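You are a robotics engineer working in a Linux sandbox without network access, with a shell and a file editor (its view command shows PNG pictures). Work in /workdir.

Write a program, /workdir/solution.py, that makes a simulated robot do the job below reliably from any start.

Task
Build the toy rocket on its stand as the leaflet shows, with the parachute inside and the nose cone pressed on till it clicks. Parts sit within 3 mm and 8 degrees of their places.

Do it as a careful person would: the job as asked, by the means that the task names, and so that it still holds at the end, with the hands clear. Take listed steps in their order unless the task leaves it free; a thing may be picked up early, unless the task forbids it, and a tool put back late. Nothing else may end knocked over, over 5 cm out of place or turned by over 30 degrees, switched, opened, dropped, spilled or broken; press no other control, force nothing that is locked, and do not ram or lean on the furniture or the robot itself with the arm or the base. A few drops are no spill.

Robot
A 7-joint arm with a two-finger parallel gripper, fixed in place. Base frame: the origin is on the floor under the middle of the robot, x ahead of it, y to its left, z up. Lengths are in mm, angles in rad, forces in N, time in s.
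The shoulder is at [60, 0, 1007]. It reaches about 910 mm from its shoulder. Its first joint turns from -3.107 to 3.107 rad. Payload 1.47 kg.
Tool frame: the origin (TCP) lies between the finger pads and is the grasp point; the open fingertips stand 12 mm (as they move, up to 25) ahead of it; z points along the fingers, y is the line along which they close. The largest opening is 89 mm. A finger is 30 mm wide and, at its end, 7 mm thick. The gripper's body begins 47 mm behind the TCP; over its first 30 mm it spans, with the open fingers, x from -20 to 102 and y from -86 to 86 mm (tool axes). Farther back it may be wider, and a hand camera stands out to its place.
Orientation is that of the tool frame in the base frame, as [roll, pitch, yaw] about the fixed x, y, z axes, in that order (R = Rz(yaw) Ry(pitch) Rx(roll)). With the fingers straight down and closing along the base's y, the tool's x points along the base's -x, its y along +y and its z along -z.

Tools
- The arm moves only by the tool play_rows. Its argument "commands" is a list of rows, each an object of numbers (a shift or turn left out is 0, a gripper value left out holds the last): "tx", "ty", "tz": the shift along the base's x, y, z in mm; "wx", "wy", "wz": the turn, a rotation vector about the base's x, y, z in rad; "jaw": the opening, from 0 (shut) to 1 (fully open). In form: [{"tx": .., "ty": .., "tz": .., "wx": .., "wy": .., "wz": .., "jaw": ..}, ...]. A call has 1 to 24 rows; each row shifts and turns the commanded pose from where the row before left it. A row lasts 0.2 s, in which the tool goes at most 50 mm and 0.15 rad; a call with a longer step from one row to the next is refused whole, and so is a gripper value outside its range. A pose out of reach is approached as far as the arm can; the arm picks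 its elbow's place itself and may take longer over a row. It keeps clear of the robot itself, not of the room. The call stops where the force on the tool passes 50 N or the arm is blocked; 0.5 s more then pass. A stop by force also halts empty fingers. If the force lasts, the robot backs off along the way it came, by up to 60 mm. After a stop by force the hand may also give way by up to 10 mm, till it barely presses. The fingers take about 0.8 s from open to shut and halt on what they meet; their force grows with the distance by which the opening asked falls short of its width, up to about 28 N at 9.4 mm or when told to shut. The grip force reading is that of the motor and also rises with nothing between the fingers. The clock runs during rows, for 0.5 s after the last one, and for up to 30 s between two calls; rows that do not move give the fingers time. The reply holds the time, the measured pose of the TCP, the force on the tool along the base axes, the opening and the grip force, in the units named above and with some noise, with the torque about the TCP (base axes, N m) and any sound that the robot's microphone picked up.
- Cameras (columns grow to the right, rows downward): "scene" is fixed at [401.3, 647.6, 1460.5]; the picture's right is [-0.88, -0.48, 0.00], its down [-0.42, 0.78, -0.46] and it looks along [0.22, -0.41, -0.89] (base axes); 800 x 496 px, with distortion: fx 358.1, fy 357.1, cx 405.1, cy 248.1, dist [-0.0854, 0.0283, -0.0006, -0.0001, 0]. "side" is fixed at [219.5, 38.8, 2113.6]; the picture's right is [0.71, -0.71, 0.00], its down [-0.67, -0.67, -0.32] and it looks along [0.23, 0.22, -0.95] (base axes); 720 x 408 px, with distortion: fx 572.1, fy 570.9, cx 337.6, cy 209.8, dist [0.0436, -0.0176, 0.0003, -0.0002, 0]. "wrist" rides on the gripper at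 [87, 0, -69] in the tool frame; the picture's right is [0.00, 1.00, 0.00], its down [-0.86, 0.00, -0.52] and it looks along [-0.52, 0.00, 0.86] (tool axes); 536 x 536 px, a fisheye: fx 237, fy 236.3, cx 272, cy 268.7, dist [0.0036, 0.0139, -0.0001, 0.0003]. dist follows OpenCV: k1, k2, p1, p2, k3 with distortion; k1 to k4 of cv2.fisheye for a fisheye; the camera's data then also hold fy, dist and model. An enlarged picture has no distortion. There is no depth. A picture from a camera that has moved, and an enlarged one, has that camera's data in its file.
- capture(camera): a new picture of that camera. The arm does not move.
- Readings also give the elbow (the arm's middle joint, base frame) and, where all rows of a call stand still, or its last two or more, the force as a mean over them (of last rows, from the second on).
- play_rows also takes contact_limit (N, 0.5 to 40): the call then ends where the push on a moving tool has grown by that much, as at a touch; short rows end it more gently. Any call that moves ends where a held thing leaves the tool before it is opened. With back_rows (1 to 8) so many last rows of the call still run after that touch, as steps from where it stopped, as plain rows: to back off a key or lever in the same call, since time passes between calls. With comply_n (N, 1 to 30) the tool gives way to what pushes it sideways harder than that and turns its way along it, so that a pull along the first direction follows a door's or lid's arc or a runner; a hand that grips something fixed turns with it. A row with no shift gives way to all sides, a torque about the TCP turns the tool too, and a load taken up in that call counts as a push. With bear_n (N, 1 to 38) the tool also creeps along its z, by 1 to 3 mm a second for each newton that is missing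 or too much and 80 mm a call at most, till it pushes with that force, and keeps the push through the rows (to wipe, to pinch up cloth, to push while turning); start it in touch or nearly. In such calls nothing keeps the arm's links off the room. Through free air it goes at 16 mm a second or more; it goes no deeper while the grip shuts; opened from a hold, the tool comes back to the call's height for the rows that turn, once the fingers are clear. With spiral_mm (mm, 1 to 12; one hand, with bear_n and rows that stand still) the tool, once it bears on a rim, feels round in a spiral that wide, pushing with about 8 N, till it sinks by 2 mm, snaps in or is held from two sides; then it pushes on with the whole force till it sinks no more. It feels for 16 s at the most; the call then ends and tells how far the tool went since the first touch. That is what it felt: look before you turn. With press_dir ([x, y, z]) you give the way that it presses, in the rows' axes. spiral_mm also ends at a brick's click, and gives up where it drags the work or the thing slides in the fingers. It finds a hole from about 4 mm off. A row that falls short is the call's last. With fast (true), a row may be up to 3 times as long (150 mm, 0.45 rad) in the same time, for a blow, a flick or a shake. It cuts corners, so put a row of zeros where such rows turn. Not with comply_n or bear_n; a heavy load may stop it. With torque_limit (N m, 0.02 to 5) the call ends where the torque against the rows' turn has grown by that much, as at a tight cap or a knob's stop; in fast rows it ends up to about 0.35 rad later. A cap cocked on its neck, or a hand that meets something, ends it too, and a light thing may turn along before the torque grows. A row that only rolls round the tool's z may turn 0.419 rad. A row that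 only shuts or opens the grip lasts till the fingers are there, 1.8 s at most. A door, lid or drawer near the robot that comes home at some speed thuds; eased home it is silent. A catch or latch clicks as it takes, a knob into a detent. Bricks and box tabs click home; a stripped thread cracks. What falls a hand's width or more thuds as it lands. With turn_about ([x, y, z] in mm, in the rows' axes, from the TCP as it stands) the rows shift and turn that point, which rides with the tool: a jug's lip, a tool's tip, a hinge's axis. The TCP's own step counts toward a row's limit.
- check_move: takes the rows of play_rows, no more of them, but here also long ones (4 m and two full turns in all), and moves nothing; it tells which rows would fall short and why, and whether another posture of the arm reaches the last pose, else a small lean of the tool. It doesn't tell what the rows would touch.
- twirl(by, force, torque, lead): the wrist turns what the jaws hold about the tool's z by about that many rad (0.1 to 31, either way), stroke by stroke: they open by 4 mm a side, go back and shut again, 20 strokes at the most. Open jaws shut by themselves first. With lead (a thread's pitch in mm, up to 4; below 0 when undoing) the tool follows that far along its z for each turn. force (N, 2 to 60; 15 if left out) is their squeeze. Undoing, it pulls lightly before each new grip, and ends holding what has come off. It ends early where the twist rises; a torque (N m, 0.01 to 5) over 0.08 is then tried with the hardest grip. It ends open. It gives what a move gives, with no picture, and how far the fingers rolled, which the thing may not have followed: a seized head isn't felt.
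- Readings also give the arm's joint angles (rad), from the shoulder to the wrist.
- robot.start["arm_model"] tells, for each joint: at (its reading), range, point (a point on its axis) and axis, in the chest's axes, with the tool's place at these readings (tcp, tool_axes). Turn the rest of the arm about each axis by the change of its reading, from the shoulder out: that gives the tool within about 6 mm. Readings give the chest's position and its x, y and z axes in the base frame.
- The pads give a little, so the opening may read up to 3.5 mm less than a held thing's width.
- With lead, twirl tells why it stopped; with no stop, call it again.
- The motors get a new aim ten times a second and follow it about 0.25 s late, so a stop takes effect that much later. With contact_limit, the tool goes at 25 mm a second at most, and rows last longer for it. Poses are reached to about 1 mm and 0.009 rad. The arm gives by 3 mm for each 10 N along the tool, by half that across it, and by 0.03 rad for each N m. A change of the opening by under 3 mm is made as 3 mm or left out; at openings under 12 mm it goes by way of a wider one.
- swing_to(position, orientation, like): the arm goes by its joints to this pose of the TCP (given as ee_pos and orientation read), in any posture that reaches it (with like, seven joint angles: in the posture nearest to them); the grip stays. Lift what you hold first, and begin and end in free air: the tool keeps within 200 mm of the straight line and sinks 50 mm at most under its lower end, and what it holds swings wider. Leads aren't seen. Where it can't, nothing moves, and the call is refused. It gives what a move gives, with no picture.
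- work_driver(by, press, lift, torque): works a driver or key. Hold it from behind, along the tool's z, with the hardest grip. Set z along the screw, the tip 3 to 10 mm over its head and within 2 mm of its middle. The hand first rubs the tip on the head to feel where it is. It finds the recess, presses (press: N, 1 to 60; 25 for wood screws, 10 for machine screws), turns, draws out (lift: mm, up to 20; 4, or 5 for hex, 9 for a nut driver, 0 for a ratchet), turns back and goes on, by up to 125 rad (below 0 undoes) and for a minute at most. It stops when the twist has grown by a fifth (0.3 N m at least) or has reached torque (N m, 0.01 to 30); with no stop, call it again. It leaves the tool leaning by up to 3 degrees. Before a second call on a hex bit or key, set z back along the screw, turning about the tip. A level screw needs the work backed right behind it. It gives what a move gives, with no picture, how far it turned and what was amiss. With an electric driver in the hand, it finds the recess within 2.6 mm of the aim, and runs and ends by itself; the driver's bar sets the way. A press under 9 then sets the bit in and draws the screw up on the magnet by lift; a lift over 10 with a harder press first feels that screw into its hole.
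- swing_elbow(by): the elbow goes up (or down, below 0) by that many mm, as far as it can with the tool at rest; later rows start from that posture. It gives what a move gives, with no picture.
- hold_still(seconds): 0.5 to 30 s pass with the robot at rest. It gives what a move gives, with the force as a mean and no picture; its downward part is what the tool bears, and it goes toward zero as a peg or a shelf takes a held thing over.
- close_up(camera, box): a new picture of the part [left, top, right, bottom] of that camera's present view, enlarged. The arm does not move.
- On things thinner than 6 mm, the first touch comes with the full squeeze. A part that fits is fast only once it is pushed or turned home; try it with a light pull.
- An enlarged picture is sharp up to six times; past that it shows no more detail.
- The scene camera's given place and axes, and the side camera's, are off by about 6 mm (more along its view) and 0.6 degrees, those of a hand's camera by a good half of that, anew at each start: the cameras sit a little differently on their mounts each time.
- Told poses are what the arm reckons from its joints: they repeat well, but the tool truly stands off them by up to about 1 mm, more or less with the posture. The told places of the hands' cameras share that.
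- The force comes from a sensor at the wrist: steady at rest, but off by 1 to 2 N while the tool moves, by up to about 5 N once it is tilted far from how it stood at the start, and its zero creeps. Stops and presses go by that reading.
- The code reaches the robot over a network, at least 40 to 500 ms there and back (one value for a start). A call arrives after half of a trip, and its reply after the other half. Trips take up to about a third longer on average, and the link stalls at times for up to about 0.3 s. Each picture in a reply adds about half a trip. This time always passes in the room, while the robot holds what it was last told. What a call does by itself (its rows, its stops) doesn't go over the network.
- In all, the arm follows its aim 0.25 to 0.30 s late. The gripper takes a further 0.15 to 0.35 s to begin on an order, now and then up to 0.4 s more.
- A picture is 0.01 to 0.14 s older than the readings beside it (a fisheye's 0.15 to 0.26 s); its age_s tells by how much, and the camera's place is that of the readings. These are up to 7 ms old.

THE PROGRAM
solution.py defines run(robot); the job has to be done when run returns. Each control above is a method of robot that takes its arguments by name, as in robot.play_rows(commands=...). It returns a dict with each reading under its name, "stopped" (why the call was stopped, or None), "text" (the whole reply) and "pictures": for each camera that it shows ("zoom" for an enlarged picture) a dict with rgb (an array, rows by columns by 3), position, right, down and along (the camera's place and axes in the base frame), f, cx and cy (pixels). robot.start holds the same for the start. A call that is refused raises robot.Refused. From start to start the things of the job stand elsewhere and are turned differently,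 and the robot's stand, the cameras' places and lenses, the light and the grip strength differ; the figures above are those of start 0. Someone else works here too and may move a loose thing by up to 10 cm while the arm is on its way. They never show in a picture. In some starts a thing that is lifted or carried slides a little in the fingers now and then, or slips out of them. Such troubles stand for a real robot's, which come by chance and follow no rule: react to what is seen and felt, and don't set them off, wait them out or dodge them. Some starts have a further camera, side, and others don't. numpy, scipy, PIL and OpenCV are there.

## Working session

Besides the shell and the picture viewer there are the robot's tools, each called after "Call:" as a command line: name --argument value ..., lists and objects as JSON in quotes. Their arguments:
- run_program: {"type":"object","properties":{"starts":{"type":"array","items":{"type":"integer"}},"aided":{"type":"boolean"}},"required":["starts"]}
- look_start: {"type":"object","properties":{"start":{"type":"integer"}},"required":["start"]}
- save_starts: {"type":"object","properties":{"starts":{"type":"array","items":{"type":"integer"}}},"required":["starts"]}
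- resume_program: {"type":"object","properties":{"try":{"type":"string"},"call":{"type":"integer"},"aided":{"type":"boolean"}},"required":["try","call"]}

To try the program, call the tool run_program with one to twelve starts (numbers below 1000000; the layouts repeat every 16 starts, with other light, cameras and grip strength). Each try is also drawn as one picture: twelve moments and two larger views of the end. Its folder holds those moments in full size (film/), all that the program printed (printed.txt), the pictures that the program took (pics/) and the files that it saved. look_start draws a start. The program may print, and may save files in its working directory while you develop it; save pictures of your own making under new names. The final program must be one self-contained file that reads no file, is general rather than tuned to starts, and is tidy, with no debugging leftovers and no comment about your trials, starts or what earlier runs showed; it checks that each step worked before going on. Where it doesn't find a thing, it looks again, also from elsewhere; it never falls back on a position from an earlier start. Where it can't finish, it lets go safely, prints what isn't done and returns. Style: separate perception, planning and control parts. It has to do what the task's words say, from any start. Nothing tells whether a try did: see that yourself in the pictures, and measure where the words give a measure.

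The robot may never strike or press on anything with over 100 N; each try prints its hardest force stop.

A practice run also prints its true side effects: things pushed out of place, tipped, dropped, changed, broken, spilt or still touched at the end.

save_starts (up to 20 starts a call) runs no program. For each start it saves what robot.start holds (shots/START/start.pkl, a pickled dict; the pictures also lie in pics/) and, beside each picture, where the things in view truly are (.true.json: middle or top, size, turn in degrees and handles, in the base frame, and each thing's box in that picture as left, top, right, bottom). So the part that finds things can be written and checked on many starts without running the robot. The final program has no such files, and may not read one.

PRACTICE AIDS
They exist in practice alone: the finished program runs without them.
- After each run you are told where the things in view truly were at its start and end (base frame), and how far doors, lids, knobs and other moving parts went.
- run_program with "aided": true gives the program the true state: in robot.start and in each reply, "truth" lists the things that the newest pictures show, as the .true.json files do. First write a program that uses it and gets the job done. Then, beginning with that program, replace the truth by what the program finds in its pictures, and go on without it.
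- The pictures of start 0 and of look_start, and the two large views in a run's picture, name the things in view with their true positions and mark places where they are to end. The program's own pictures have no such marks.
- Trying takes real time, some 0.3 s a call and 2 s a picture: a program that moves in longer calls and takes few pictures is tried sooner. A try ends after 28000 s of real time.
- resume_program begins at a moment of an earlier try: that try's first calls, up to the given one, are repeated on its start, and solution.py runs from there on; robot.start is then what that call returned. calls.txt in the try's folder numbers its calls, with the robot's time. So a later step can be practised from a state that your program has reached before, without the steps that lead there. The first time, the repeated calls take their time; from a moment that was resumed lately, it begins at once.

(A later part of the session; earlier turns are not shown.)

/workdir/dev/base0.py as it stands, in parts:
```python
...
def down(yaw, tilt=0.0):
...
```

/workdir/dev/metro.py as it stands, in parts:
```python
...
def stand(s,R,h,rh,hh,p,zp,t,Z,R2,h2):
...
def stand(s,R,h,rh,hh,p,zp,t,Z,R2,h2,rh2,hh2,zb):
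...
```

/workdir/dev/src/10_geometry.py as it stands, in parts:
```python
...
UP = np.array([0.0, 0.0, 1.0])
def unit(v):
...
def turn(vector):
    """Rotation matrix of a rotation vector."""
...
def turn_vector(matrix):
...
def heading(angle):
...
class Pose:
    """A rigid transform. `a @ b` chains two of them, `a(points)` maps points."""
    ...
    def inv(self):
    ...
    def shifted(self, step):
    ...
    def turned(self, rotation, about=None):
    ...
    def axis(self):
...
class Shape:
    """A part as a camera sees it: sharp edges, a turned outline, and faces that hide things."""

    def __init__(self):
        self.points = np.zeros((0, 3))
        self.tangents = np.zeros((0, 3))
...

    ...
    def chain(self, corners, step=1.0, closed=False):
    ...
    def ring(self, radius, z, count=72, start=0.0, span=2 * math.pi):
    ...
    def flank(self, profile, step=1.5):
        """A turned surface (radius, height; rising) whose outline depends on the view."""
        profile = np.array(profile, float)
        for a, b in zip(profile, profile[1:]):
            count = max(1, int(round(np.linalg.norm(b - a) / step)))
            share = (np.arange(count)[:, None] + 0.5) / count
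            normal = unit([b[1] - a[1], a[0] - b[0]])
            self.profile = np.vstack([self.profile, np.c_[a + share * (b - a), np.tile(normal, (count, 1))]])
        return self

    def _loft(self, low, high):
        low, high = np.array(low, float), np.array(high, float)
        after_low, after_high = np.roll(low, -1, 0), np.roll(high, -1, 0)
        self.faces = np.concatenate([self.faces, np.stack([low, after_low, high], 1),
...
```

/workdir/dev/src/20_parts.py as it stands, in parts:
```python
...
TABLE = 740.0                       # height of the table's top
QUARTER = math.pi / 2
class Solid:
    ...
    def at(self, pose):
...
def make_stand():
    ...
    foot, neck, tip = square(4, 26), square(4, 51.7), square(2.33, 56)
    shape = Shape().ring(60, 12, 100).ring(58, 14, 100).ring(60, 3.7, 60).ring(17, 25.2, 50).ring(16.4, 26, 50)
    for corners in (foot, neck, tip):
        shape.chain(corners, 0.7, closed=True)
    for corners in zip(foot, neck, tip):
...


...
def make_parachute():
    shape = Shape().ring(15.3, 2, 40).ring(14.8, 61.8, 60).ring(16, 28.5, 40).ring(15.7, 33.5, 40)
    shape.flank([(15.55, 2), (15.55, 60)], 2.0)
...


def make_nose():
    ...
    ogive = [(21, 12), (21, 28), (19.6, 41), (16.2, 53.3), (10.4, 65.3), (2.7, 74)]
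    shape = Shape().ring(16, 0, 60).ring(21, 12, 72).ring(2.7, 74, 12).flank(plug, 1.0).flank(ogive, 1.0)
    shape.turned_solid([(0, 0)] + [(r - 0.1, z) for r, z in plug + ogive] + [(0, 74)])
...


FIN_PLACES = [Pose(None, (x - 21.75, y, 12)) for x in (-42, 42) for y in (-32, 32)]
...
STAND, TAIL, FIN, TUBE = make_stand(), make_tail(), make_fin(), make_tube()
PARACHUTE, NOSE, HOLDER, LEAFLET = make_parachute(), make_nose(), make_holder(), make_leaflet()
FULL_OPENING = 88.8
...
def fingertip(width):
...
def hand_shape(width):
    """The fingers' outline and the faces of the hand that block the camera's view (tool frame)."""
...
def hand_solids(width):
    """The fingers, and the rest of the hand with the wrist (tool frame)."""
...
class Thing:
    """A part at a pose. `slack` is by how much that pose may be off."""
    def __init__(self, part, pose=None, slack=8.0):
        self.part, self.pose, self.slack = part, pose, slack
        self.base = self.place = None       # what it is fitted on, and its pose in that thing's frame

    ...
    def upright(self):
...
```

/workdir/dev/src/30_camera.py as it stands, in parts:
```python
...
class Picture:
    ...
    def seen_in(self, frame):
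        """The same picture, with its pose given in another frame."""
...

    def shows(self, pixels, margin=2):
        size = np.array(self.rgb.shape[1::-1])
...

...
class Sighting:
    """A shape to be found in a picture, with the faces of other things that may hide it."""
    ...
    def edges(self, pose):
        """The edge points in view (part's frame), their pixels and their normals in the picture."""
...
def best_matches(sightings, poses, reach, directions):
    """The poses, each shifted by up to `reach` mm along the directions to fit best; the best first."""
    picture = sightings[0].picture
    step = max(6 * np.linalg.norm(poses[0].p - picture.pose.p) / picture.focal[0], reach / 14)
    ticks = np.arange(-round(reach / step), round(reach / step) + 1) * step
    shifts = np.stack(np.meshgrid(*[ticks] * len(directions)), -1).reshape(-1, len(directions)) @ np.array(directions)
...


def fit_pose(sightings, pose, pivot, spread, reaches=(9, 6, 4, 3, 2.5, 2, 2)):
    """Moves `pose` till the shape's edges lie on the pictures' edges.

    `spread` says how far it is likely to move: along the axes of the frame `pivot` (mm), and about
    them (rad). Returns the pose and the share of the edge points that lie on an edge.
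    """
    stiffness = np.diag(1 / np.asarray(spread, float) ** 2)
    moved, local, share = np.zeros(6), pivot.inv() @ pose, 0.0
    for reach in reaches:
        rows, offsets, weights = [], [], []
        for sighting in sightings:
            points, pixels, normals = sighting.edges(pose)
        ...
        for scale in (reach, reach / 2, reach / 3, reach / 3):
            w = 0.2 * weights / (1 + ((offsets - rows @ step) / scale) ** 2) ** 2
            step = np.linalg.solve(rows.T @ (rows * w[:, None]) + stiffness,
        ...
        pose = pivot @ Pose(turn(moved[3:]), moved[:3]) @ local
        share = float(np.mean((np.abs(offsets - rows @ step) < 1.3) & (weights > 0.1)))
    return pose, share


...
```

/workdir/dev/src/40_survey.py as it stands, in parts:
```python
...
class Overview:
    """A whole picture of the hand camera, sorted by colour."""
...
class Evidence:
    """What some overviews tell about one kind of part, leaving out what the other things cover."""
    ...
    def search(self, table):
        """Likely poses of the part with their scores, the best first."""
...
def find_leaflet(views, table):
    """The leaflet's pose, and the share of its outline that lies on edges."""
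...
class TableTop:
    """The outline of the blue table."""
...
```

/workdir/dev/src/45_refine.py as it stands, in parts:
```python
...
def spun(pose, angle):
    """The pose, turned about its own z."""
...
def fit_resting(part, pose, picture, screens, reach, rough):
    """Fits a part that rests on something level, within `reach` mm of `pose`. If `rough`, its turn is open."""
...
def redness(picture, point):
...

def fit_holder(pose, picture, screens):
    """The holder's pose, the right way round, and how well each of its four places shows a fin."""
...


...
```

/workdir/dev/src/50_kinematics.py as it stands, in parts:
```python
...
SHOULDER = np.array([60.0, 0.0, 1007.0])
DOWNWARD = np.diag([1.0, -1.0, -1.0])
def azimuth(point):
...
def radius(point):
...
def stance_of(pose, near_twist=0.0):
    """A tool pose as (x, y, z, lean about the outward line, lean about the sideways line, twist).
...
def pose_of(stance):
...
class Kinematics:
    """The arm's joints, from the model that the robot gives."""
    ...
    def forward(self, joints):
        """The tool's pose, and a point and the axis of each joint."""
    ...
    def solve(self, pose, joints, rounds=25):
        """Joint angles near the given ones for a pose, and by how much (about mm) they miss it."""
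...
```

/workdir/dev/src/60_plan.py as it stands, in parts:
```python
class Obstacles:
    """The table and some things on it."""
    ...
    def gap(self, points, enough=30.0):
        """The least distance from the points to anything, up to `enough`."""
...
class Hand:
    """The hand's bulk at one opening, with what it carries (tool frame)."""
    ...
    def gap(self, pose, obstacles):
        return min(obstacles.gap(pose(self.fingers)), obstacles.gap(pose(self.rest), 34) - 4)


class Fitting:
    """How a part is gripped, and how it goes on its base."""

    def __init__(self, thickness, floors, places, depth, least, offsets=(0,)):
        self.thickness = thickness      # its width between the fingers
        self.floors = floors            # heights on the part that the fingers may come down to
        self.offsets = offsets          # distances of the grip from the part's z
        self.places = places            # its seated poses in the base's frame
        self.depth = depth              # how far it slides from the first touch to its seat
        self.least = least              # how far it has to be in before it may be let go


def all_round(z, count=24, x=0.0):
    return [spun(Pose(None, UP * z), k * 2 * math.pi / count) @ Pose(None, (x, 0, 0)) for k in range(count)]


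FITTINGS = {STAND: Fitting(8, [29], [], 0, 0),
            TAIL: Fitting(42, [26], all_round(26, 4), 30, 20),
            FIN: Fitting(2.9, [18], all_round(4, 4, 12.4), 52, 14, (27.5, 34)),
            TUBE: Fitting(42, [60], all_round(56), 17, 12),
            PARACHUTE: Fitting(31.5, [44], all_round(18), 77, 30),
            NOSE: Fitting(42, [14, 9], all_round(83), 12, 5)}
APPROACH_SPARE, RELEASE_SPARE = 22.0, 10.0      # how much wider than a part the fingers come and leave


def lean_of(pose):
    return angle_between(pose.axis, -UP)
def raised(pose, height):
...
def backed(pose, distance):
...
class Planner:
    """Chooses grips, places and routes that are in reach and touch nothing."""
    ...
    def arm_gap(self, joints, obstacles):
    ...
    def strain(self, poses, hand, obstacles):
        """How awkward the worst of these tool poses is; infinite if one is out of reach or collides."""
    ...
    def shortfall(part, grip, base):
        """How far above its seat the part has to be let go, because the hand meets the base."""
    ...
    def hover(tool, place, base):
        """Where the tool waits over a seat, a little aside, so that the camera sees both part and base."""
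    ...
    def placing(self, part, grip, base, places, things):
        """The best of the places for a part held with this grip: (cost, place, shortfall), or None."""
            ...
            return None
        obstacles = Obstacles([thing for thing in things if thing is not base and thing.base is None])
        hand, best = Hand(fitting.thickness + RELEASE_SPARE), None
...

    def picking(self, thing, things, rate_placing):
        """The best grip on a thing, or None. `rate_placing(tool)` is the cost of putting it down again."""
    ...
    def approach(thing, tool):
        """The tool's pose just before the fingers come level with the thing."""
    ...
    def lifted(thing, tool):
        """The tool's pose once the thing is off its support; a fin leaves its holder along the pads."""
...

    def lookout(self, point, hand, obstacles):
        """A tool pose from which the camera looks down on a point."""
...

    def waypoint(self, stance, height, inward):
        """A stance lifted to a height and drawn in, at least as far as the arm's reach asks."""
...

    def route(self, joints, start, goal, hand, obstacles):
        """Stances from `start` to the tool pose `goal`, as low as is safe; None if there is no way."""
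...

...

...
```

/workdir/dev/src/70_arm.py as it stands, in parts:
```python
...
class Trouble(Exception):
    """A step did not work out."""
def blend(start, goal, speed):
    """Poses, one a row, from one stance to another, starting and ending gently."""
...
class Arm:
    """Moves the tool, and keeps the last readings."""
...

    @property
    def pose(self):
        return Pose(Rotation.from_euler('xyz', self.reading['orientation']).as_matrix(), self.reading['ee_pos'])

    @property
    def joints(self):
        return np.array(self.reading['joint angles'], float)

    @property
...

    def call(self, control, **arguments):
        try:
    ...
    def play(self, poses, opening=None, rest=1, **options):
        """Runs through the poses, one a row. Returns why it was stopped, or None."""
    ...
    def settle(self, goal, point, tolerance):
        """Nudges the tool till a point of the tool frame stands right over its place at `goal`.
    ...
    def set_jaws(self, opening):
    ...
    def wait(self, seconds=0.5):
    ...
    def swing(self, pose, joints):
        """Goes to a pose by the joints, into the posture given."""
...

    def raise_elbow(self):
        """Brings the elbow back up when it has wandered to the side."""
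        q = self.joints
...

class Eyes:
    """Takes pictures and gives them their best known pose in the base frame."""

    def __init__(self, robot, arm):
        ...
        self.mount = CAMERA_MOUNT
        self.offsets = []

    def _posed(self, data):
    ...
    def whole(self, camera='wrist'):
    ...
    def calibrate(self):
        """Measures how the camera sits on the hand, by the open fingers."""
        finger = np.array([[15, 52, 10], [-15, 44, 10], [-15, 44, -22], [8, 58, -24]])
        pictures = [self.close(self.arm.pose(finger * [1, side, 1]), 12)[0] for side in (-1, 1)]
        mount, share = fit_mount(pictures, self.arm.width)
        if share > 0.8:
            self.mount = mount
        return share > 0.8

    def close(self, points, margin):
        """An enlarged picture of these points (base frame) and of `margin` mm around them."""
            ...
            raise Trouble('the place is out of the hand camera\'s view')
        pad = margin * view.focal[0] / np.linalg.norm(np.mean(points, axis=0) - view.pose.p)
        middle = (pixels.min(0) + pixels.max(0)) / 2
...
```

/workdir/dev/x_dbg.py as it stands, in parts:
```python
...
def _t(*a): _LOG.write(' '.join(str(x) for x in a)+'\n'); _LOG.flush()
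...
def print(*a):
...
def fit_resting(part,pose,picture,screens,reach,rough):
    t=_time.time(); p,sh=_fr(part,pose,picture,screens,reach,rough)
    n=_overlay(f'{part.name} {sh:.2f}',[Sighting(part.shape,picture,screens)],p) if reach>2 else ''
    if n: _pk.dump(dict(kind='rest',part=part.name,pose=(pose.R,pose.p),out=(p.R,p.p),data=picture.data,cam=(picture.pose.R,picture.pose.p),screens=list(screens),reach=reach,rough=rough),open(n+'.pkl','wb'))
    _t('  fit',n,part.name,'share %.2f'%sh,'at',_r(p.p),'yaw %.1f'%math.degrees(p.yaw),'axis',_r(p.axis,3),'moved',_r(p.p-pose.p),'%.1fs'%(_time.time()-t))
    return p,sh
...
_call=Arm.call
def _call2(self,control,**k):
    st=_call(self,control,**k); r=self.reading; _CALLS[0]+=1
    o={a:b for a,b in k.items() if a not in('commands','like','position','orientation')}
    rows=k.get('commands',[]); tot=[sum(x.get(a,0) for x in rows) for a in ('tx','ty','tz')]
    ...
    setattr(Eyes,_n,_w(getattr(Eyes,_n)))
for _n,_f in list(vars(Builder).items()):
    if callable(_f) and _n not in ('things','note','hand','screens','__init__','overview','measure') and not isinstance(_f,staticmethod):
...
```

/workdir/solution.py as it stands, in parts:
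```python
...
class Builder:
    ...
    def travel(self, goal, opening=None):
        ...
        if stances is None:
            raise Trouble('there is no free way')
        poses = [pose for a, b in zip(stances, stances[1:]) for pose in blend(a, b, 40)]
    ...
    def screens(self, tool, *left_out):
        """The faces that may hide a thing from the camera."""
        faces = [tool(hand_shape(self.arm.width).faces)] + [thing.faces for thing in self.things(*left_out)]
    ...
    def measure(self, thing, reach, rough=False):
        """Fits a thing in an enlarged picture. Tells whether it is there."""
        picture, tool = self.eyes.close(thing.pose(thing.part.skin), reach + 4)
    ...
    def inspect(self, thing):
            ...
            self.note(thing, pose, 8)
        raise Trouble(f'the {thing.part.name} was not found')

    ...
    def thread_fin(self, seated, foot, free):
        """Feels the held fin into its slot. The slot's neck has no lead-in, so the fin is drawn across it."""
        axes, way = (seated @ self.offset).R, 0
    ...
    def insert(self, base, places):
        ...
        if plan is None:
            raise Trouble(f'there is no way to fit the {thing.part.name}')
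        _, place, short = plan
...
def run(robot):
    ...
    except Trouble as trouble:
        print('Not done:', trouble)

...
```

```bash
cd /workdir/dev; python3 - <<'E'
def sub(p,a,b,n=1):
    s=open(p).read(); assert s.count(a)>=1,(p,a); open(p,'w').write(s.replace(a,b) if n==0 else s.replace(a,b,n))
# geometry: rounded kinks, roughness
p='src/10_geometry.py'
sub(p,'''    def __init__(self):
        self.points = np.zeros((0, 3))''','''    def __init__(self, roughness=0.0):
        self.roughness = roughness      # how far (mm) the true edges may stray from the drawn ones
        self.points = np.zeros((0, 3))''')
sub(p,'''        profile = np.array(profile, float)
        for a, b in zip(profile, profile[1:]):
            count = max(1, int(round(np.linalg.norm(b - a) / step)))
            share = (np.arange(count)[:, None] + 0.5) / count
            normal = unit([b[1] - a[1], a[0] - b[0]])
            self.profile = np.vstack([self.profile, np.c_[a + share * (b - a), np.tile(normal, (count, 1))]])
        return self
''','''        profile = np.array(profile, float)
        normals = unit(np.diff(profile, axis=0)[:, ::-1] * [1, -1])
        for a, b, normal in zip(profile, profile[1:], normals):
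            count = max(1, int(round(np.linalg.norm(b - a) / step)))
            share = (np.arange(count)[:, None] + 0.5) / count
            self.profile = np.vstack([self.profile, np.c_[a + share * (b - a), np.tile(normal, (count, 1))]])
        for corner, below, above in zip(profile[1:], normals, normals[1:]):
            fan = unit(np.linspace(below, above, 14)[1:-1])
            self.profile = np.vstack([self.profile, np.c_[np.tile(corner, (len(fan), 1)), fan]])
        return self
''')
p='src/20_parts.py'
sub(p,"shape = Shape().ring(15.3, 2, 40)","shape = Shape(0.5).ring(15.3, 2, 40)")
sub(p,"shape = Shape().ring(16, 0, 60)","shape = Shape(0.1).ring(16, 0, 60)")
sub(p,'''    shape = Shape()
    for s in (-1, 1):
        shape.chain([(x, s * plate''','''    shape = Shape(0.05)
    for s in (-1, 1):
        shape.chain([(x, s * plate''')
sub(p,'''    @property
    def centre(self):
        return self.pose(self.part.centre)
''','''    @property
    def root(self):
        return self.base.root if self.base else self

    @property
    def centre(self):
        return self.pose(self.part.centre)
''')
sub(p,"# what it is fitted on, and its pose in that thing's frame","# what it sits on, and its seated pose in that thing's frame")
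p='src/30_camera.py'
sub(p,'''def fit_pose(sightings, pose, pivot, spread, reaches=(9, 6, 4, 3, 2.5, 2, 2)):
    """Moves `pose` till the shape's edges lie on the pictures' edges.

    `spread` says how far it is likely to move: along the axes of the frame `pivot` (mm), and about
    them (rad). Returns the pose and the share of the edge points that lie on an edge.
    """
    stiffness = np.diag(1 / np.asarray(spread, float) ** 2)
    moved, local, share = np.zeros(6), pivot.inv() @ pose, 0.0
    for reach in reaches:
        rows, offsets, weights = [], [], []
''','''def fit_pose(sightings, likely, pivot, spread, reaches=(9, 6, 4, 3, 2.5, 2, 2), start=None):
    """Moves a pose, from `start` or else from `likely`, till the shape's edges lie on the pictures' edges.

    `spread` says how far it is apt to be from `likely`: along the axes of the frame `pivot` (mm), and
    about them (rad). Returns the pose and the share of the edge points that lie on an edge.
    """
    stiffness = np.diag(1 / np.asarray(spread, float) ** 2)
    pose, local, share = start or likely, pivot.inv() @ likely, 0.0
    shift = pivot.inv() @ pose @ local.inv()
    moved = np.r_[shift.p, turn_vector(shift.R)]
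    blur = sightings[0].shape.roughness * sightings[0].picture.scale(pivot.p)
    for reach in np.add(reaches, blur):
        rows, offsets, weights = [], [], []
''')
sub(p,"w = 0.2 * weights / (1 + ((offsets - rows @ step) / scale) ** 2) ** 2","w = 0.2 / (1 + blur ** 2 / 4) * weights / (1 + ((offsets - rows @ step) / scale) ** 2) ** 2")
sub(p,"< 1.3) & (weights > 0.1)","< 1.3 + blur) & (weights > 0.1)")
sub(p,'''    def shows(self''','''    def scale(self, point):
        """Pixels to the millimetre at a point."""
        return self.focal[0] / np.linalg.norm(point - self.pose.p)

    def shows(self''')
sub(p,'''    picture = sightings[0].picture
    step = max(6 * np.linalg.norm(poses[0].p - picture.pose.p) / picture.focal[0], reach / 14)
''','''    step = max(6 / sightings[0].picture.scale(poses[0].p), reach / 14)
''')
sub('src/70_arm.py',"pad = margin * view.focal[0] / np.linalg.norm(np.mean(points, axis=0) - view.pose.p)","pad = margin * view.scale(np.mean(points, axis=0))")
p='src/45_refine.py'; s=open(p).read()
s=s[:s.index('def fit_holder')]+'''def fit_fins(ways, picture, screens, count):
    """Of the holder's possible poses, the one that best shows `count` fins, and the poses of those it shows."""
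    results = []
    for way in ways:
        cheeks = [*screens, way(HOLDER.shape.faces)]
        fits = [fit_resting(FIN, way @ place, picture, cheeks, 2, False) for place in FIN_PLACES]
        fits = [(pose, share) for pose, share in fits if share > 0.55 and redness(picture, pose([4, 0, 51])) > 0.25]
        results.append((way, sorted(fits, key=lambda fit: -fit[1])[:count]))
    way, fits = max(results, key=lambda result: sum(share for _, share in result[1]))
    return way, [pose for pose, _ in fits]


def fit_held(part, offset, picture, width):
    """Fits the part in the fingers, where it may have slid from `offset`. All is in the tool frame."""
    sightings = [Sighting(part.shape, picture, [hand_shape(width).faces])]
    spread = [0.6, 0.2, 2, 0.004, 0.03, 0.004] if part is FIN else [1.5, 0.5, 2, 0.015, 0.05, 0.04]
    guesses = [offset.turned(turn([0, angle, 0]), UP * 8) for angle in np.arange(-3, 4) * 0.06]
    guesses = [offset] + best_matches(sightings, guesses, 9, np.eye(3)[::2])[:2]
    fits = [fit_pose(sightings, offset, Pose(None, UP * 8), spread, start=guess) for guess in guesses]
    return max(fits, key=lambda fit: fit[1] - 0.02 * np.linalg.norm(fit[0].p - offset.p))


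def fit_height(part, seat, depth, picture, screens):
    """How far above its seat a part stands, at most `depth`, and the share of its edges that agree."""
    sightings = [Sighting(part.shape, picture, screens)]
    guesses = [seat.shifted(UP * height) for height in np.arange(0, depth + 3, 3.0)]
    guesses = [seat] + best_matches(sightings, guesses, 2, np.eye(3)[:2])[:2]
    spread = [0.7, 0.7, 8, 0.01, 0.01, 0.03 if part.period else 1e-4]
    fits = [fit_pose(sightings, seat, seat, spread, start=guess) for guess in guesses]
    pose, share = max(fits, key=lambda fit: fit[1] - 0.005 * abs(fit[0].p[2] - seat.p[2]))
    return pose.p[2] - seat.p[2], share
'''
open(p,'w').write(s)

p='src/60_plan.py'; s=open(p).read()
a=s.index('class Fitting:'); b=s.index('APPROACH_SPARE, RELEASE')
s=s[:a]+'''class Fitting:
    """How a part is gripped, and how it goes on its base."""

    def __init__(self, thickness, floors, places, depth, least, crown, offsets=(0,), span=0.0):
        self.thickness = thickness      # its width between the fingers
        self.floors = floors            # heights on the part that the fingers may come down to
        self.offsets = offsets          # distances of the grip from the part's z
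        self.places = places            # its seated poses in the base's frame
        self.depth = depth              # how far it slides from the first touch to its seat
        self.least = least              # how far it has to be in before it may be let go
        self.crown = np.array(crown)    # where the fingertips push it home
        self.span = span                # and how far open they are for that


def all_round(z, count=24, x=0.0):
    return [spun(Pose(None, UP * z), k * 2 * math.pi / count) @ Pose(None, (x, 0, 0)) for k in range(count)]


FITTINGS = {STAND: Fitting(8, [29], [], 0, 0, (0, 0, 56)),
            TAIL: Fitting(42, [26], all_round(26, 4), 30, 20, (0, 0, 73)),
            FIN: Fitting(2.9, [18], all_round(4, 4, 12.4), 52, 14, (15, 0, 50.2), offsets=(27.5, 34)),
            TUBE: Fitting(42, [60], all_round(56), 17, 12, (0, 0, 93.6), span=28),
            PARACHUTE: Fitting(31.5, [44], all_round(18), 77, 30, (0, 0, 79)),
            NOSE: Fitting(42, [14, 9], all_round(83), 12, 5, (0, 0, 74))}
HEADROOM = 110.0                                # the hand crosses the table this high, over any loose part
'''+s[b:]
s=s.replace('''        return min(obstacles.gap(pose(self.fingers)), obstacles.gap(pose(self.rest), 34) - 4)
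''','''        return min(obstacles.gap(pose(self.fingers)), obstacles.gap(pose(self.rest), 34) - 4)

    def height(self, pose):
        return min(pose(self.fingers)[:, 2].min(), pose(self.rest)[:, 2].min()) - TABLE
''')
s=s.replace("obstacles = Obstacles([thing for thing in things if thing is not base and thing.base is None])","obstacles = Obstacles([thing for thing in things if thing.root is not base.root or thing.base is None and thing is not base])")
s=s.replace('''    def lookout(self''','''    def pushing(self, thing, things):
        """The tool's pose, in the seated thing's frame, with the fingertips on its crown; or None."""
        fitting, seat = FITTINGS[thing.part], thing.base.pose @ thing.place
        hand = Hand(fitting.span)
        obstacles = Obstacles([Thing(other.part, other.pose, 0.0 if other.base else other.slack)
                               for other in things if other is not thing])
        crown, best = seat(fitting.crown), (math.inf, None)
        for lean in (0, 0.15, 0.3):
            for spin in np.arange(24) * math.pi / 12:
                sideways = heading(azimuth(crown) + QUARTER)
                tool = Pose(turn(-lean * sideways) @ turn(UP * (seat.yaw + spin)) @ DOWNWARD, crown)
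                tool = backed(tool, fingertip(fitting.span))
                cost = 5 * lean + 0.15 * abs(stance_of(tool)[5])
                if cost < best[0]:
                    cost += self.strain([tool, raised(tool, thing.pose.p[2] - seat.p[2] + 25)], hand, obstacles)
                    best = min(best, (cost, seat.inv() @ tool), key=lambda entry: entry[0])
        return best[1]

    def lookout(self''')
a=s.index('    def route(self')
s=s[:a]+'''    def route(self, joints, start, goal, hand, obstacles, headroom, by_joints):
        """A way from the stance `start` to the tool pose `goal`: up, across and down; None if there is none.

        It is a list of stances, each with the posture to swing into, or with None for a straight move.
        Swinging across keeps the elbow up, which straight moves let wander to the side.
        """
        end = stance_of(goal)
        ends = [(pose.p, hand.gap(pose, obstacles), hand.height(pose)) for pose in (pose_of(start), goal)]

        def clear(pose, q, least):
            need = min([14] + [gap - 1 + 0.15 * np.linalg.norm(pose.p - p) for p, gap, _ in ends])
            floor = min([headroom] + [low - 3 + 1.5 * max(0, math.hypot(*(pose.p - p)[:2]) - 30) for p, _, low in ends])
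            return (hand.gap(pose, obstacles) >= max(need, least) and hand.height(pose) >= floor
                    and self.arm_gap(q, obstacles) >= 0)

        def follow(stances, swung):
            legs, q = [], joints
            for k, (a, b) in enumerate(zip(stances, stances[1:])):
                if k == swung:
                    posture = self.kinematics.posture(pose_of(b))
                    if posture is None or not all(clear(self.kinematics.forward(step)[0], step, 24)
                                                  for step in np.linspace(q, posture, 30)):
                        return None
                    q = posture
                    legs.append((b, posture))
                elif np.abs(a - b).max() > 1e-6:
                    for pose in blend(a, b, 22):
                        q, miss = self.kinematics.solve(pose, q, 6)
                        if miss > 3 or not clear(pose, q, -math.inf):
                            return None
                    legs.append((b, None))
            return legs

        def ways():
            short = np.linalg.norm((end - start)[:2]) < 130 and np.linalg.norm((end - start)[3:]) < 1.2
            if short or not by_joints:
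                yield [start, end], None
            for swung, inward in itertools.product((1, None) if by_joints else (None,), (0, 120)):
                for height in np.arange(min(start[2], end[2]), TABLE + 420, 25):
                    yield [start, self.waypoint(start, height, inward), self.waypoint(end, height, inward), end], swung

        return next((legs for legs in itertools.starmap(follow, ways()) if legs is not None), None)

'''
open(p,'w').write(s)

p='src/70_arm.py'; s=open(p).read()
a=s.index('\n    def raise_elbow'); b=s.index('\n\nclass Eyes')
s=s[:a]+s[b:]
open(p,'w').write(s)
E
cat > src/80_job.py <<'E'

# ======================================================================================
# The job: what is known, and how the hand gets about
# ======================================================================================

class Bench:
    """What is known about the table and the things on it."""

    def __init__(self):
        self.table = None
        self.leaflet, self.holder, self.stand, self.tail, self.tube, self.parachute, self.nose = (
            Thing(part) for part in (LEAFLET, HOLDER, STAND, TAIL, TUBE, PARACHUTE, NOSE))
        self.fins = [Thing(FIN) for _ in FIN_PLACES]
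        self.held = self.offset = None      # the thing in the fingers, and its pose in the tool frame

    def things(self, *left_out):
        """All things whose place is known, but for the one in the fingers and those named."""
        everything = [self.leaflet, self.holder, *self.fins, self.stand, self.nose, self.parachute, self.tail, self.tube]
        return [t for t in everything if t.pose is not None and t is not self.held and t not in left_out]

    def family(self, thing):
        """A thing with all that it sits on and carries."""
        return [other for other in self.things() if other.root is thing.root]

    def waiting_fins(self):
        return [fin for fin in self.fins if fin.base is not self.tail and fin is not self.held]

    def note(self, thing, pose, slack=1.0):
        """Takes down a thing's pose. Its family goes along with it, unless it is a mere fin."""
        if thing.pose is not None and thing.part is not FIN:
            move = pose @ thing.pose.inv()
            for other in self.family(thing):
                other.pose, other.slack = move @ other.pose, slack
        thing.pose, thing.slack = pose, slack


class Mover:
    """Takes the hand through free air."""

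    def __init__(self, arm, planner, bench):
        self.arm, self.planner, self.bench = arm, planner, bench

    def hand(self):
        held = self.bench.held
        return Hand(self.arm.width, self.bench.offset(held.part.skin) if held else None)

    def check(self, stopped=None):
        """Raises Trouble if the held thing is gone or a move was cut short."""
        bench, thing = self.bench, self.bench.held
        if thing and self.arm.width < 0.5 * FITTINGS[thing.part].thickness:
            centre = (self.arm.pose @ bench.offset)(thing.part.centre)
            bench.held = None
            bench.note(thing, Pose.upright(*centre[:2], TABLE) @ thing.part.rests[0], 15)
            raise Trouble(f'the {thing.part.name} slipped out of the fingers')
        if stopped:
            raise Trouble(f'a move was stopped: {stopped}')

    def slide(self, goal, speed, **options):
        self.check(self.arm.slide(goal, speed, **options))

    def travel(self, goal, opening=None, headroom=HEADROOM):
        arm, obstacles = self.arm, Obstacles(self.bench.things())
        if opening is not None and not self.bench.held and abs(opening - arm.width) > 3:
            arm.set_jaws(opening)
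        for by_joints, height in ((headroom > 0, headroom), (False, headroom), (False, 0)):
            legs = self.planner.route(arm.joints, arm.stance, goal, self.hand(), obstacles, height, by_joints)
            if legs is not None and self.follow(legs):
                return
        raise Trouble('there is no free way')

    def follow(self, legs):
        """Goes along a route. Returns False if the robot refuses its swing."""
        for stance, posture in legs:
            if posture is None:
                self.check(self.arm.play(blend(self.arm.stance, stance, 40), rest=1 + (stance is legs[-1][0])))
            else:
                try:
                    stopped = self.arm.swing(pose_of(stance), posture)
                except Trouble:
                    return False
                self.check(stopped)
        return True


# ======================================================================================
# The job: looking
# ======================================================================================

class Scout:
    """Moves the hand camera about to find and measure things."""

    def __init__(self, mover, eyes):
        self.mover, self.eyes = mover, eyes
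        self.arm, self.planner, self.bench = mover.arm, mover.planner, mover.bench
        self.stations = []

    @staticmethod
    def station(angle):
        """A pose high over the table, looking outward and down."""
        return pose_of([*(SHOULDER + 430 * heading(angle))[:2], TABLE + 310, 0, -0.6, 0])

    def overview(self):
        picture, bench = self.eyes.whole(), self.bench
        fingers, rest = hand_solids(self.arm.width)
        solids = fingers + rest[:5] + (Thing(bench.held.part, bench.offset).solids if bench.held else [])
        return Overview(picture, [solid.at(self.arm.pose) for solid in solids])

    def screens(self, tool, *left_out):
        """The faces that may hide a thing from the camera."""
        bench = self.bench
        faces = [tool(hand_shape(self.arm.width).faces)] + [thing.faces for thing in bench.things(*left_out)]
        return faces + ([(tool @ bench.offset)(bench.held.part.shape.faces)] if bench.held else [])

    def survey(self):
        """Looks over the table from above and finds what is on it."""
        arm, bench = self.arm, self.bench
        arm.slide(raised(arm.aim, max(0, TABLE + 320 - arm.aim.p[2])), 30, opening=FULL_OPENING)
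        first = float(np.clip(azimuth(arm.pose.p), -1.6, 1.6))
        for angle in (first, first / 2, 0, 1, -1):
            arm.swing(self.station(angle), self.planner.kinematics.posture(self.station(angle)))
            self.eyes.calibrate()
            views = [self.overview()]
            corners = TableTop(views).corners
            if corners is not None:
                break
        else:
            raise Trouble('the table was not found')
        middle = azimuth(np.r_[corners.mean(0), 0])
        self.stations = [self.station(middle + math.copysign(1, angle - middle) * k) for k in (0.45, 0, -0.45)]
        for station in self.stations:
            self.mover.travel(station)
            self.eyes.calibrate()
            views.append(self.overview())
        bench.table = TableTop(views)
        bench.note(bench.leaflet, find_leaflet(views, bench.table)[0], 10)
        for thing in (bench.holder, bench.stand, bench.nose, bench.parachute, bench.tail, bench.tube):
            score, pose = Evidence(thing.part, views, bench.things()).search(bench.table)[0]
            if score > 0.2:
                bench.note(thing, pose, 8)
            if thing is bench.holder and thing.pose is not None:
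                self.stock([thing.pose @ place for place in FIN_PLACES], 8)

    def stock(self, poses, slack):
        """Takes down that the holder has fins at these poses."""
        bench = self.bench
        fins = [fin for fin in bench.waiting_fins() if fin.base] + [fin for fin in bench.waiting_fins() if not fin.base]
        for fin, pose in itertools.zip_longest(fins, poses):
            if pose is not None or fin.base:
                fin.base, fin.pose, fin.slack = pose and bench.holder, pose, slack

    def look_at(self, point):
        self.mover.travel(self.planner.lookout(point, self.mover.hand(), Obstacles(self.bench.things())), FULL_OPENING)

    def measure(self, thing, reach, rough=False):
        """Fits a thing in an enlarged picture. Tells whether it is there."""
        bench = self.bench
        picture, tool = self.eyes.close(thing.pose(thing.part.skin), reach + 4)
        pose, share = fit_resting(thing.part, thing.pose, picture, self.screens(tool, thing), reach, rough)
        if share < 0.5:
            return False
        if thing is bench.holder:
            ways = [pose, spun(pose, math.pi)] if thing.slack > 2 else [pose]
            screens = self.screens(tool, *bench.family(thing))
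            pose, fins = fit_fins(ways, picture, screens, len(bench.waiting_fins()))
        bench.note(thing, pose)
        if thing is bench.holder:
            self.stock(fins, 1.0)
        return True

    def review(self):
        """Checks in a whole picture that the loose things nearby are where they were. Returns those that aren't."""
        bench, view, gone = self.bench, self.overview(), []
        for thing in bench.things(bench.leaflet):
            if thing.base is None and math.hypot(*(thing.centre - view.picture.pose.p)[:2]) < 330:
                score, seen = Evidence(thing.part, [view], bench.things(thing)).score(thing.pose)
                if seen > 0.5 and score < 0.15:
                    gone.append(thing)
        return gone

    def inspect(self, thing):
        """Goes over a loose thing and measures it, and looks for whatever has moved around there."""
        if thing.pose is not None:
            self.look_at(thing.centre)
            gone = [other for other in self.review() if other is not thing]
            there = self.measure(thing, 14, True)
            for other in gone:
                self.locate(other)
            if there:
                return
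        if not self.locate(thing):
            raise Trouble(f'the {thing.part.name} was not found')

    def locate(self, thing):
        """Looks for a thing that is not where it was: from here, then from all over. Tells if it was found."""
        bench, views, tried = self.bench, [], []
        others = bench.things(*bench.family(thing))
        for station in [None] + sorted(self.stations, key=lambda pose: np.linalg.norm(pose.p - self.arm.pose.p)):
            if station:
                self.mover.travel(station, FULL_OPENING)
            views.append(self.overview())
            for score, pose in Evidence(thing.part, views, others).search(bench.table)[:2]:
                if score > 0.3 and all(np.linalg.norm(pose.p - point) > 10 for point in tried):
                    tried.append(pose.p)
                    bench.note(thing, pose, 8)
                    self.look_at(thing.centre)
                    if self.measure(thing, 14, True):
                        return True
        return False

    def sight(self, base, place):
        """Measures the held part and its base in one picture. Returns the tool's pose that seats the part."""
        bench, part = self.bench, self.bench.held.part
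        low = part.skin[part.skin[:, 2] < 60]
        high = base.part.skin[base.part.skin[:, 2] > base.part.height - 45]
        picture, tool = self.eyes.close(np.vstack([(self.arm.pose @ bench.offset)(low), base.pose(high)]), 6)
        offset, share = fit_held(part, bench.offset, picture.seen_in(tool), self.arm.width)
        if share > 0.4:
            bench.offset = offset
        pose, share = fit_resting(base.part, base.pose, picture, self.screens(tool, base), 5, False)
        if share < 0.5:
            base.root.slack = 8
            raise Trouble(f'the {base.part.name} is not where it was')
        bench.note(base, pose)
        seat = base.pose @ place
        if not part.period:
            seat = spun(seat, (seat.inv() @ tool @ bench.offset).yaw)
        return seat @ bench.offset.inv()

    def height_over_seat(self, thing):
        """How far above its seat a fitted part stands, or None if it is not seen there."""
        seat, depth = thing.base.pose @ thing.place, FITTINGS[thing.part].depth
        skin = seat(thing.part.skin)
        picture, tool = self.eyes.close(np.vstack([skin, skin + UP * (thing.pose.p[2] - seat.p[2])]), 8)
        height, share = fit_height(thing.part, seat, depth, picture, self.screens(tool, thing))
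        if share < 0.45:
            return None
        thing.pose = raised(seat, height if height > 4 else 0)
        return height


# ======================================================================================
# The job: handling
# ======================================================================================

GIVE = 0.15         # mm by which the arm yields to a newton across the tool


class Fitter:
    """Picks parts up, and fits them by feel."""

    def __init__(self, scout):
        self.scout, self.mover = scout, scout.mover
        self.arm, self.planner, self.bench = scout.arm, scout.planner, scout.bench
        self.free = np.zeros(3)     # the force that is read while nothing is touched
        self.origin = None          # the pose that the held thing was taken from

    @property
    def load(self):
        return self.arm.force - self.free

    def pick(self, thing, grip):
        arm, planner, fitting = self.arm, self.planner, FITTINGS[thing.part]
        self.mover.travel(planner.approach(thing, thing.pose @ grip.open), fitting.thickness + APPROACH_SPARE)
        if not self.scout.measure(thing, 5):
            raise Trouble(f'the {thing.part.name} is not where it was')
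        tool = thing.pose @ grip.open
        self.mover.slide(planner.approach(thing, tool), 10, rest=0)
        self.mover.slide(tool, 5, contact_limit=6)
        arm.settle(tool, np.zeros(3), 0.5)
        tool = arm.pose
        arm.set_jaws(0)
        if not fitting.thickness - 4 < arm.width < fitting.thickness + 2.5 or arm.width < 1.4:
            arm.set_jaws(fitting.thickness + APPROACH_SPARE)
            raise Trouble(f'the fingers did not close on the {thing.part.name}')
        offset = grip.shut.inv().shifted((grip.open.p - thing.pose.inv()(tool.p)) @ grip.open.R * [1, 0, 1])
        self.bench.held, self.bench.offset, self.origin, thing.base = thing, offset, thing.pose, None
        self.mover.slide(planner.lifted(thing, arm.aim), 6)

    def thread_fin(self, seated, foot):
        """Feels the held fin into its slot. The slot's neck has no lead-in, so the fin is drawn across it."""
        axes, way = (seated @ self.bench.offset).R, 0
        for _ in range(30):
            error, force = (self.arm.pose(foot) - seated(foot)) @ axes, self.load @ axes
            inside = FITTINGS[FIN].depth - error[2]
            print('  inside', round(inside, 1), error.round(2)[:2], force.round(1))
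            if inside > 4.5:
                return
            if force[2] < 1.8:
                step = [GIVE * force[0], GIVE * force[1] * (inside > 1.5), min(-1.3, inside)]
            elif abs(force[0]) > 0.45 * force[2]:
                step = [1.5 * GIVE * force[0], 0, 0]
            else:
                if way * error[1] > 1.8 or way * force[1] < -3.5:
                    way = -way
                way = way or -math.copysign(1, error[1])
                step = [GIVE * force[0], 0.55 * way, 0.7 * (force[2] > 4.5)]
            self.mover.slide(self.arm.aim.shifted(axes @ step), 1.5, rest=2)
        raise Trouble('the fin did not go into its slot')

    def lower(self, point, floor, most, seat=True, click=False):
        """Takes a point of the tool frame down to the height `floor`, giving way sideways where it is guided.

        With `seat`, it goes on till it bears firmly there; with `click`, till it has clicked too. It never
        pushes much harder than `most`. Returns how far above the floor it has ended.
        """
        arm, last = self.arm, math.inf
        if arm.pose(point)[2] - floor > 3 and self.load[2] < 2:
            arm.slide(raised(arm.aim, floor + 0.5 - arm.pose(point)[2]), 3, contact_limit=6, rest=2)
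            self.mover.check()
        for _ in range(45):
            left, force = arm.pose(point)[2] - floor, self.load
            print('  press', round(left, 2), force.round(1))
            firm = left < 2 and force[2] > 5 and last - left < 0.4 and (arm.clicked or not click)
            if firm or force[2] > most or left < (-4 if seat else 1.5):
                break
            last = left
            self.mover.slide(arm.aim.shifted(GIVE * force * [1, 1, 0] - UP * 2), 1.5, rest=2)
        if force[2] > 2:
            self.mover.slide(raised(arm.aim, 0.45 * (force[2] - 1)), 2, rest=0)
        return left

    def let_go(self, pose):
        """Opens the fingers and draws them back; the thing stays at `pose`."""
        thing = self.bench.held
        self.arm.set_jaws(FITTINGS[thing.part].thickness + RELEASE_SPARE)
        self.bench.held, thing.pose = None, pose
        self.mover.slide(backed(self.arm.aim, 45), 12)

    def insert(self, base, places):
        """Fits the held part on its base and lets go. Tells whether it was felt to reach its seat."""
        arm, bench, thing = self.arm, self.bench, self.bench.held
        fitting = FITTINGS[thing.part]
        plan = self.planner.placing(thing.part, bench.offset.inv(), base, places, bench.things())
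        if plan is None:
            raise Trouble(f'there is no way to fit the {thing.part.name}')
        _, place, short = plan
        self.mover.travel(self.planner.hover(base.pose @ place @ bench.offset.inv(), place, base))
        seated, foot = self.scout.sight(base, place), bench.offset.p
        short = self.planner.shortfall(thing.part, bench.offset.inv(), base) or short
        over = raised(seated, fitting.depth + 3)
        self.mover.slide(raised(seated, max(arm.aim.p[2] - seated.p[2], base.part.height - place.p[2] + 6)), 8, rest=0)
        try:
            self.mover.slide(over, 6, rest=2)
            arm.settle(over, foot, 0.35)
            self.free = arm.force
            if thing.part is FIN:
                self.thread_fin(seated, foot)
            left = self.lower(foot, seated(foot)[2] + short, 14, seat=not short) + short
            print(thing.part.name, 'left', round(left, 2), 'planned', short)
            if left > fitting.depth - fitting.least + 2:
                raise Trouble(f'the {thing.part.name} did not go in')
        except Trouble:
            if bench.held:
                arm.slide(raised(arm.aim, seated.p[2] + base.part.height - place.p[2] + 16 - arm.aim.p[2]), 4)
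            raise
        thing.base, thing.place, thing.slack = base, base.pose.inv() @ seated @ bench.offset, base.slack
        self.let_go(raised(base.pose @ thing.place, max(left, 0)))
        return abs(left) < 2 and not short

    def push_home(self, thing, most):
        """Pushes a fitted part down with the fingertips. Tells whether it has reached its seat."""
        arm, fitting = self.arm, FITTINGS[thing.part]
        tool = self.planner.pushing(thing, self.bench.things())
        if tool is None:
            raise Trouble(f'there is no way to push on the {thing.part.name}')
        height = (thing.base.pose @ thing.place).inv()(thing.pose.p)[2]
        self.mover.travel(raised(thing.base.pose @ thing.place @ tool, height + 25), fitting.span)
        if not self.scout.measure(thing.base if thing.part is FIN else thing, 5):
            thing.root.slack = 8
            raise Trouble(f'the {thing.part.name} is not where it was')
        tool, tip = thing.base.pose @ thing.place @ tool, UP * fingertip(fitting.span)
        self.mover.slide(raised(tool, height + 8), 6, rest=2)
        arm.settle(raised(tool, height + 8), tip, 0.6)
        self.free = arm.force
        left = self.lower(tip, tool(tip)[2], most, seat=thing.part is not PARACHUTE, click=thing.part is NOSE)
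        print(thing.part.name, 'pushed, left', round(left, 2), arm.clicked)
        thing.pose = raised(thing.base.pose @ thing.place, left if left > 3 else 0)
        self.mover.slide(raised(arm.aim, 30), 10)
        return left < 3

    def put_down(self, pose):
        """Sets the held thing down at a pose on the table or in the holder."""
        bench = self.bench
        tool = pose @ bench.offset.inv()
        self.mover.travel(self.planner.lifted(bench.held, tool), headroom=HEADROOM * (bench.held.part is not STAND))
        self.arm.wait()
        self.free = self.arm.force
        left = self.lower(bench.offset.p, pose.p[2], 20 if bench.held.part is STAND else 6)
        self.let_go(raised(pose, max(left - 2, 0)))


# ======================================================================================
# The job: its steps
# ======================================================================================

class Builder:
    """Builds the rocket in the leaflet's order, and tries each step again when it goes wrong."""

    def __init__(self, robot):
        self.arm, self.bench, self.planner = Arm(robot), Bench(), Planner(Kinematics(robot.start))
        self.mover = Mover(self.arm, self.planner, self.bench)
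        self.scout = Scout(self.mover, Eyes(robot, self.arm))
        self.fitter = Fitter(self.scout)

    def free_places(self, part):
        taken = [fin.place.p for fin in self.bench.fins if part is FIN and fin.base is self.bench.tail]
        return [place for place in FITTINGS[part].places if all(np.linalg.norm(place.p - p) > 5 for p in taken)]

    def fetch(self, things, base):
        """Picks up one of some like things, with a grip that also suits its place on the base."""
        bench, part = self.bench, things[0].part
        if part is FIN:
            self.scout.inspect(bench.holder)
            things = sorted([fin for fin in things if fin.base], key=lambda fin: -radius(fin.centre)) or things[:1]
        if not things[0].base:
            self.scout.inspect(things[0])
        for thing in things:
            def rate_placing(grip):
                plan = self.planner.placing(part, grip, base, self.free_places(part), bench.things(thing))
                return plan[0] if plan else math.inf
            grip = self.planner.picking(thing, bench.things(), rate_placing)
            if grip:
                return self.fitter.pick(thing, grip)
        raise Trouble(f'there is no way to grip the {part.name}')

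    def fit(self, things, base, index):
        """Sees to it that one more of the things sits home on the base."""
        bench, scout = self.bench, self.scout
        if bench.stand.slack > 2:
            scout.inspect(bench.stand)
        fitted, home = [thing for thing in things if thing.base is base], False
        if len(fitted) > index:
            thing = self.last
            scout.look_at(thing.centre)
        else:
            if not bench.held:
                self.fetch([thing for thing in things if thing not in fitted], base)
            thing = self.last = bench.held
            self.arm.heard = ''
            home = self.fitter.insert(base, self.free_places(thing.part))
        height = scout.height_over_seat(thing)
        if height is None:
            scout.look_at(thing.centre)
            height = scout.height_over_seat(thing)
        if height is None:
            thing.base = thing.pose = None
            raise Trouble(f'the {thing.part.name} is not on the {base.part.name}')
        if thing.part is PARACHUTE and height < 14:
            return
        if not home or height > 5 or (thing.part is NOSE and not self.arm.clicked):
            if not self.fitter.push_home(thing, 42 if thing.part in (NOSE, TUBE) else 25):
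                raise Trouble(f'the {thing.part.name} does not go home')
        if thing.part is NOSE and not self.arm.clicked:
            raise Trouble('the nose cone has not clicked')

    def persist(self, step, *arguments):
        for attempts_left in range(7, -1, -1):
            try:
                return step(*arguments)
            except Trouble as trouble:
                print('Trouble:', trouble)
                if not attempts_left:
                    raise
                if not self.bench.held:
                    self.arm.slide(backed(self.arm.aim, 30), 10)

    def build(self):
        bench = self.bench
        self.persist(self.scout.survey)
        self.persist(self.fit, [bench.tail], bench.stand, 0)
        for index in range(len(bench.fins)):
            self.persist(self.fit, bench.fins, bench.tail, index)
        self.persist(self.fit, [bench.tube], bench.tail, 0)
        self.persist(self.fit, [bench.parachute], bench.tube, 0)
        self.persist(self.fit, [bench.nose], bench.tube, 0)


def run(robot):
    try:
        Builder(robot).build()
    except Trouble as trouble:
        print('Not done:', trouble)
E
python3 - <<'E'
def sub(p,a,b,n=1):
    s=open(p).read(); assert s.count(a)>=1,(p,a); open(p,'w').write(s.replace(a,b) if n==0 else s.replace(a,b,n))
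p='src/70_arm.py'
sub(p,'''    def call(self''','''    @property
    def clicked(self):
        return 'click' in self.heard

    def call(self''')
sub(p,'''        self.offsets = []
''','''        self.calibrated = False
        self.offsets = []
''')
sub(p,'''        """Measures how the camera sits on the hand, by the open fingers."""
''','''        """Measures how the camera sits on the hand, by the open fingers, unless that is done."""
        if self.calibrated:
            return
''')
sub(p,'''        if share > 0.8:
            self.mount = mount
        return share > 0.8
''','''        if share > 0.6:
            self.mount, self.calibrated = mount, share > 0.8
''')
p='x_dbg.py'; s=open(p).read()
a=s.index("for _n,_f in list(vars(Builder)")
s=s[:a]+'''_fht=fit_height
def fit_height(part,seat,depth,picture,screens):
    h,sh=_fht(part,seat,depth,picture,screens)
    n=_overlay(f'height {part.name} {h:.1f} {sh:.2f}',[Sighting(part.shape,picture,screens)],seat.shifted(UP*h))
    _pk.dump(dict(kind='height',part=part.name,pose=(seat.R,seat.p),out=(seat.R,seat.p+UP*h),data=picture.data,cam=(picture.pose.R,picture.pose.p),screens=list(screens),depth=depth),open(n+'.pkl','wb'))
    _t('  height',n,part.name,'%.1f share %.2f'%(h,sh)); return h,sh
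_ov=Scout.overview
def _ov2(self):
    v=_ov(self); _N[0]+=1; n=f'o{_N[0]:03d}'; cv2.imwrite(n+'.jpg',v.picture.rgb[:,:,::-1])
    _pk.dump(dict(kind='view',data=v.picture.data,cam=(v.picture.pose.R,v.picture.pose.p),open=v.open,things=[(t.part.name,t.pose.R,t.pose.p) for t in self.bench.things()],table=self.bench.table and self.bench.table.corners),open(n+'.pkl','wb'))
    _t('  view',n,*['%s %.2f/%.1f'%(t.part.name[:5],*Evidence(t.part,[v],self.bench.things(t)).score(t.pose)) for t in self.bench.things(self.bench.leaflet) if t.base is None and math.hypot(*(t.centre-v.picture.pose.p)[:2])<330]); return v
Scout.overview=_ov2
_se=Evidence.search
def _se2(self,table):
    r=_se(self,table); _t('  search',self.part.name,*['%.2f%s%s'%(s,'U' if p.axis[2]>.9 else 'L',_r(p(self.part.centre)[:2],0)) for s,p in r[:3]]); return r
Evidence.search=_se2
_sw=Arm.swing
def _sw2(self,pose,joints):
    r=_sw(self,pose,joints)
    if np.abs(self.joints-joints).max()>0.15: _t('  swing wanted',_r(joints),'got',_r(self.joints))
    return r
Arm.swing=_sw2
for _c in (Builder,Fitter,Scout,Mover):
  for _n,_f in list(vars(_c).items()):
    if _n in ('fit','fetch','pick','insert','push_home','put_down','inspect','locate','survey','travel','prepare','check_rocket','tidy'):
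        def _w(f,n):
            def g(self,*a,**k):
                _t('>>',n,*[(x[0] if isinstance(x,list) and x else x).part.name for x in a if isinstance(x[0] if isinstance(x,list) and x else x,Thing)])
                return f(self,*a,**k)
            return g
        setattr(_c,_n,_w(_f,_n))
'''
s=s.replace("    st=_call(self,control,**k); r=self.reading; _CALLS[0]+=1\n","""    try: st=_call(self,control,**k)
    except Trouble as e: _t('REFUSED',e); raise
    r=self.reading; _CALLS[0]+=1
""")
s=s.replace("if reach>2 else ''","if reach>2 else ''").replace("'moved',_r(p.p-pose.p),'%.1fs'%(_time.time()-t))","'moved',_r(p.p-pose.p))")
open(p,'w').write(s)
E
cat > tr.sh <<'E'
#!/bin/bash
# usage: tr.sh run [start] [from-pattern]  : prints and fits only
d=$(ls -d /workdir/runs/$1_start${2:-*} | head -1)
sed -n "/${3:-.}/,/${4:-zzzz}/p" $d/trace.txt | grep -v '^#.*| $' | grep -v '^>> \(travel\|fetch\|pick\|insert\|inspect\)' | grep -v 'fit  fin' | sed 's/^PRINT *//; s/ q \[[^]]*\]//; s/ axis \[[^]]*, 1.0\]//' | cut -c1-${W:-200}
E
bash build.sh x_dbg.py
```

```text
(no output)
```

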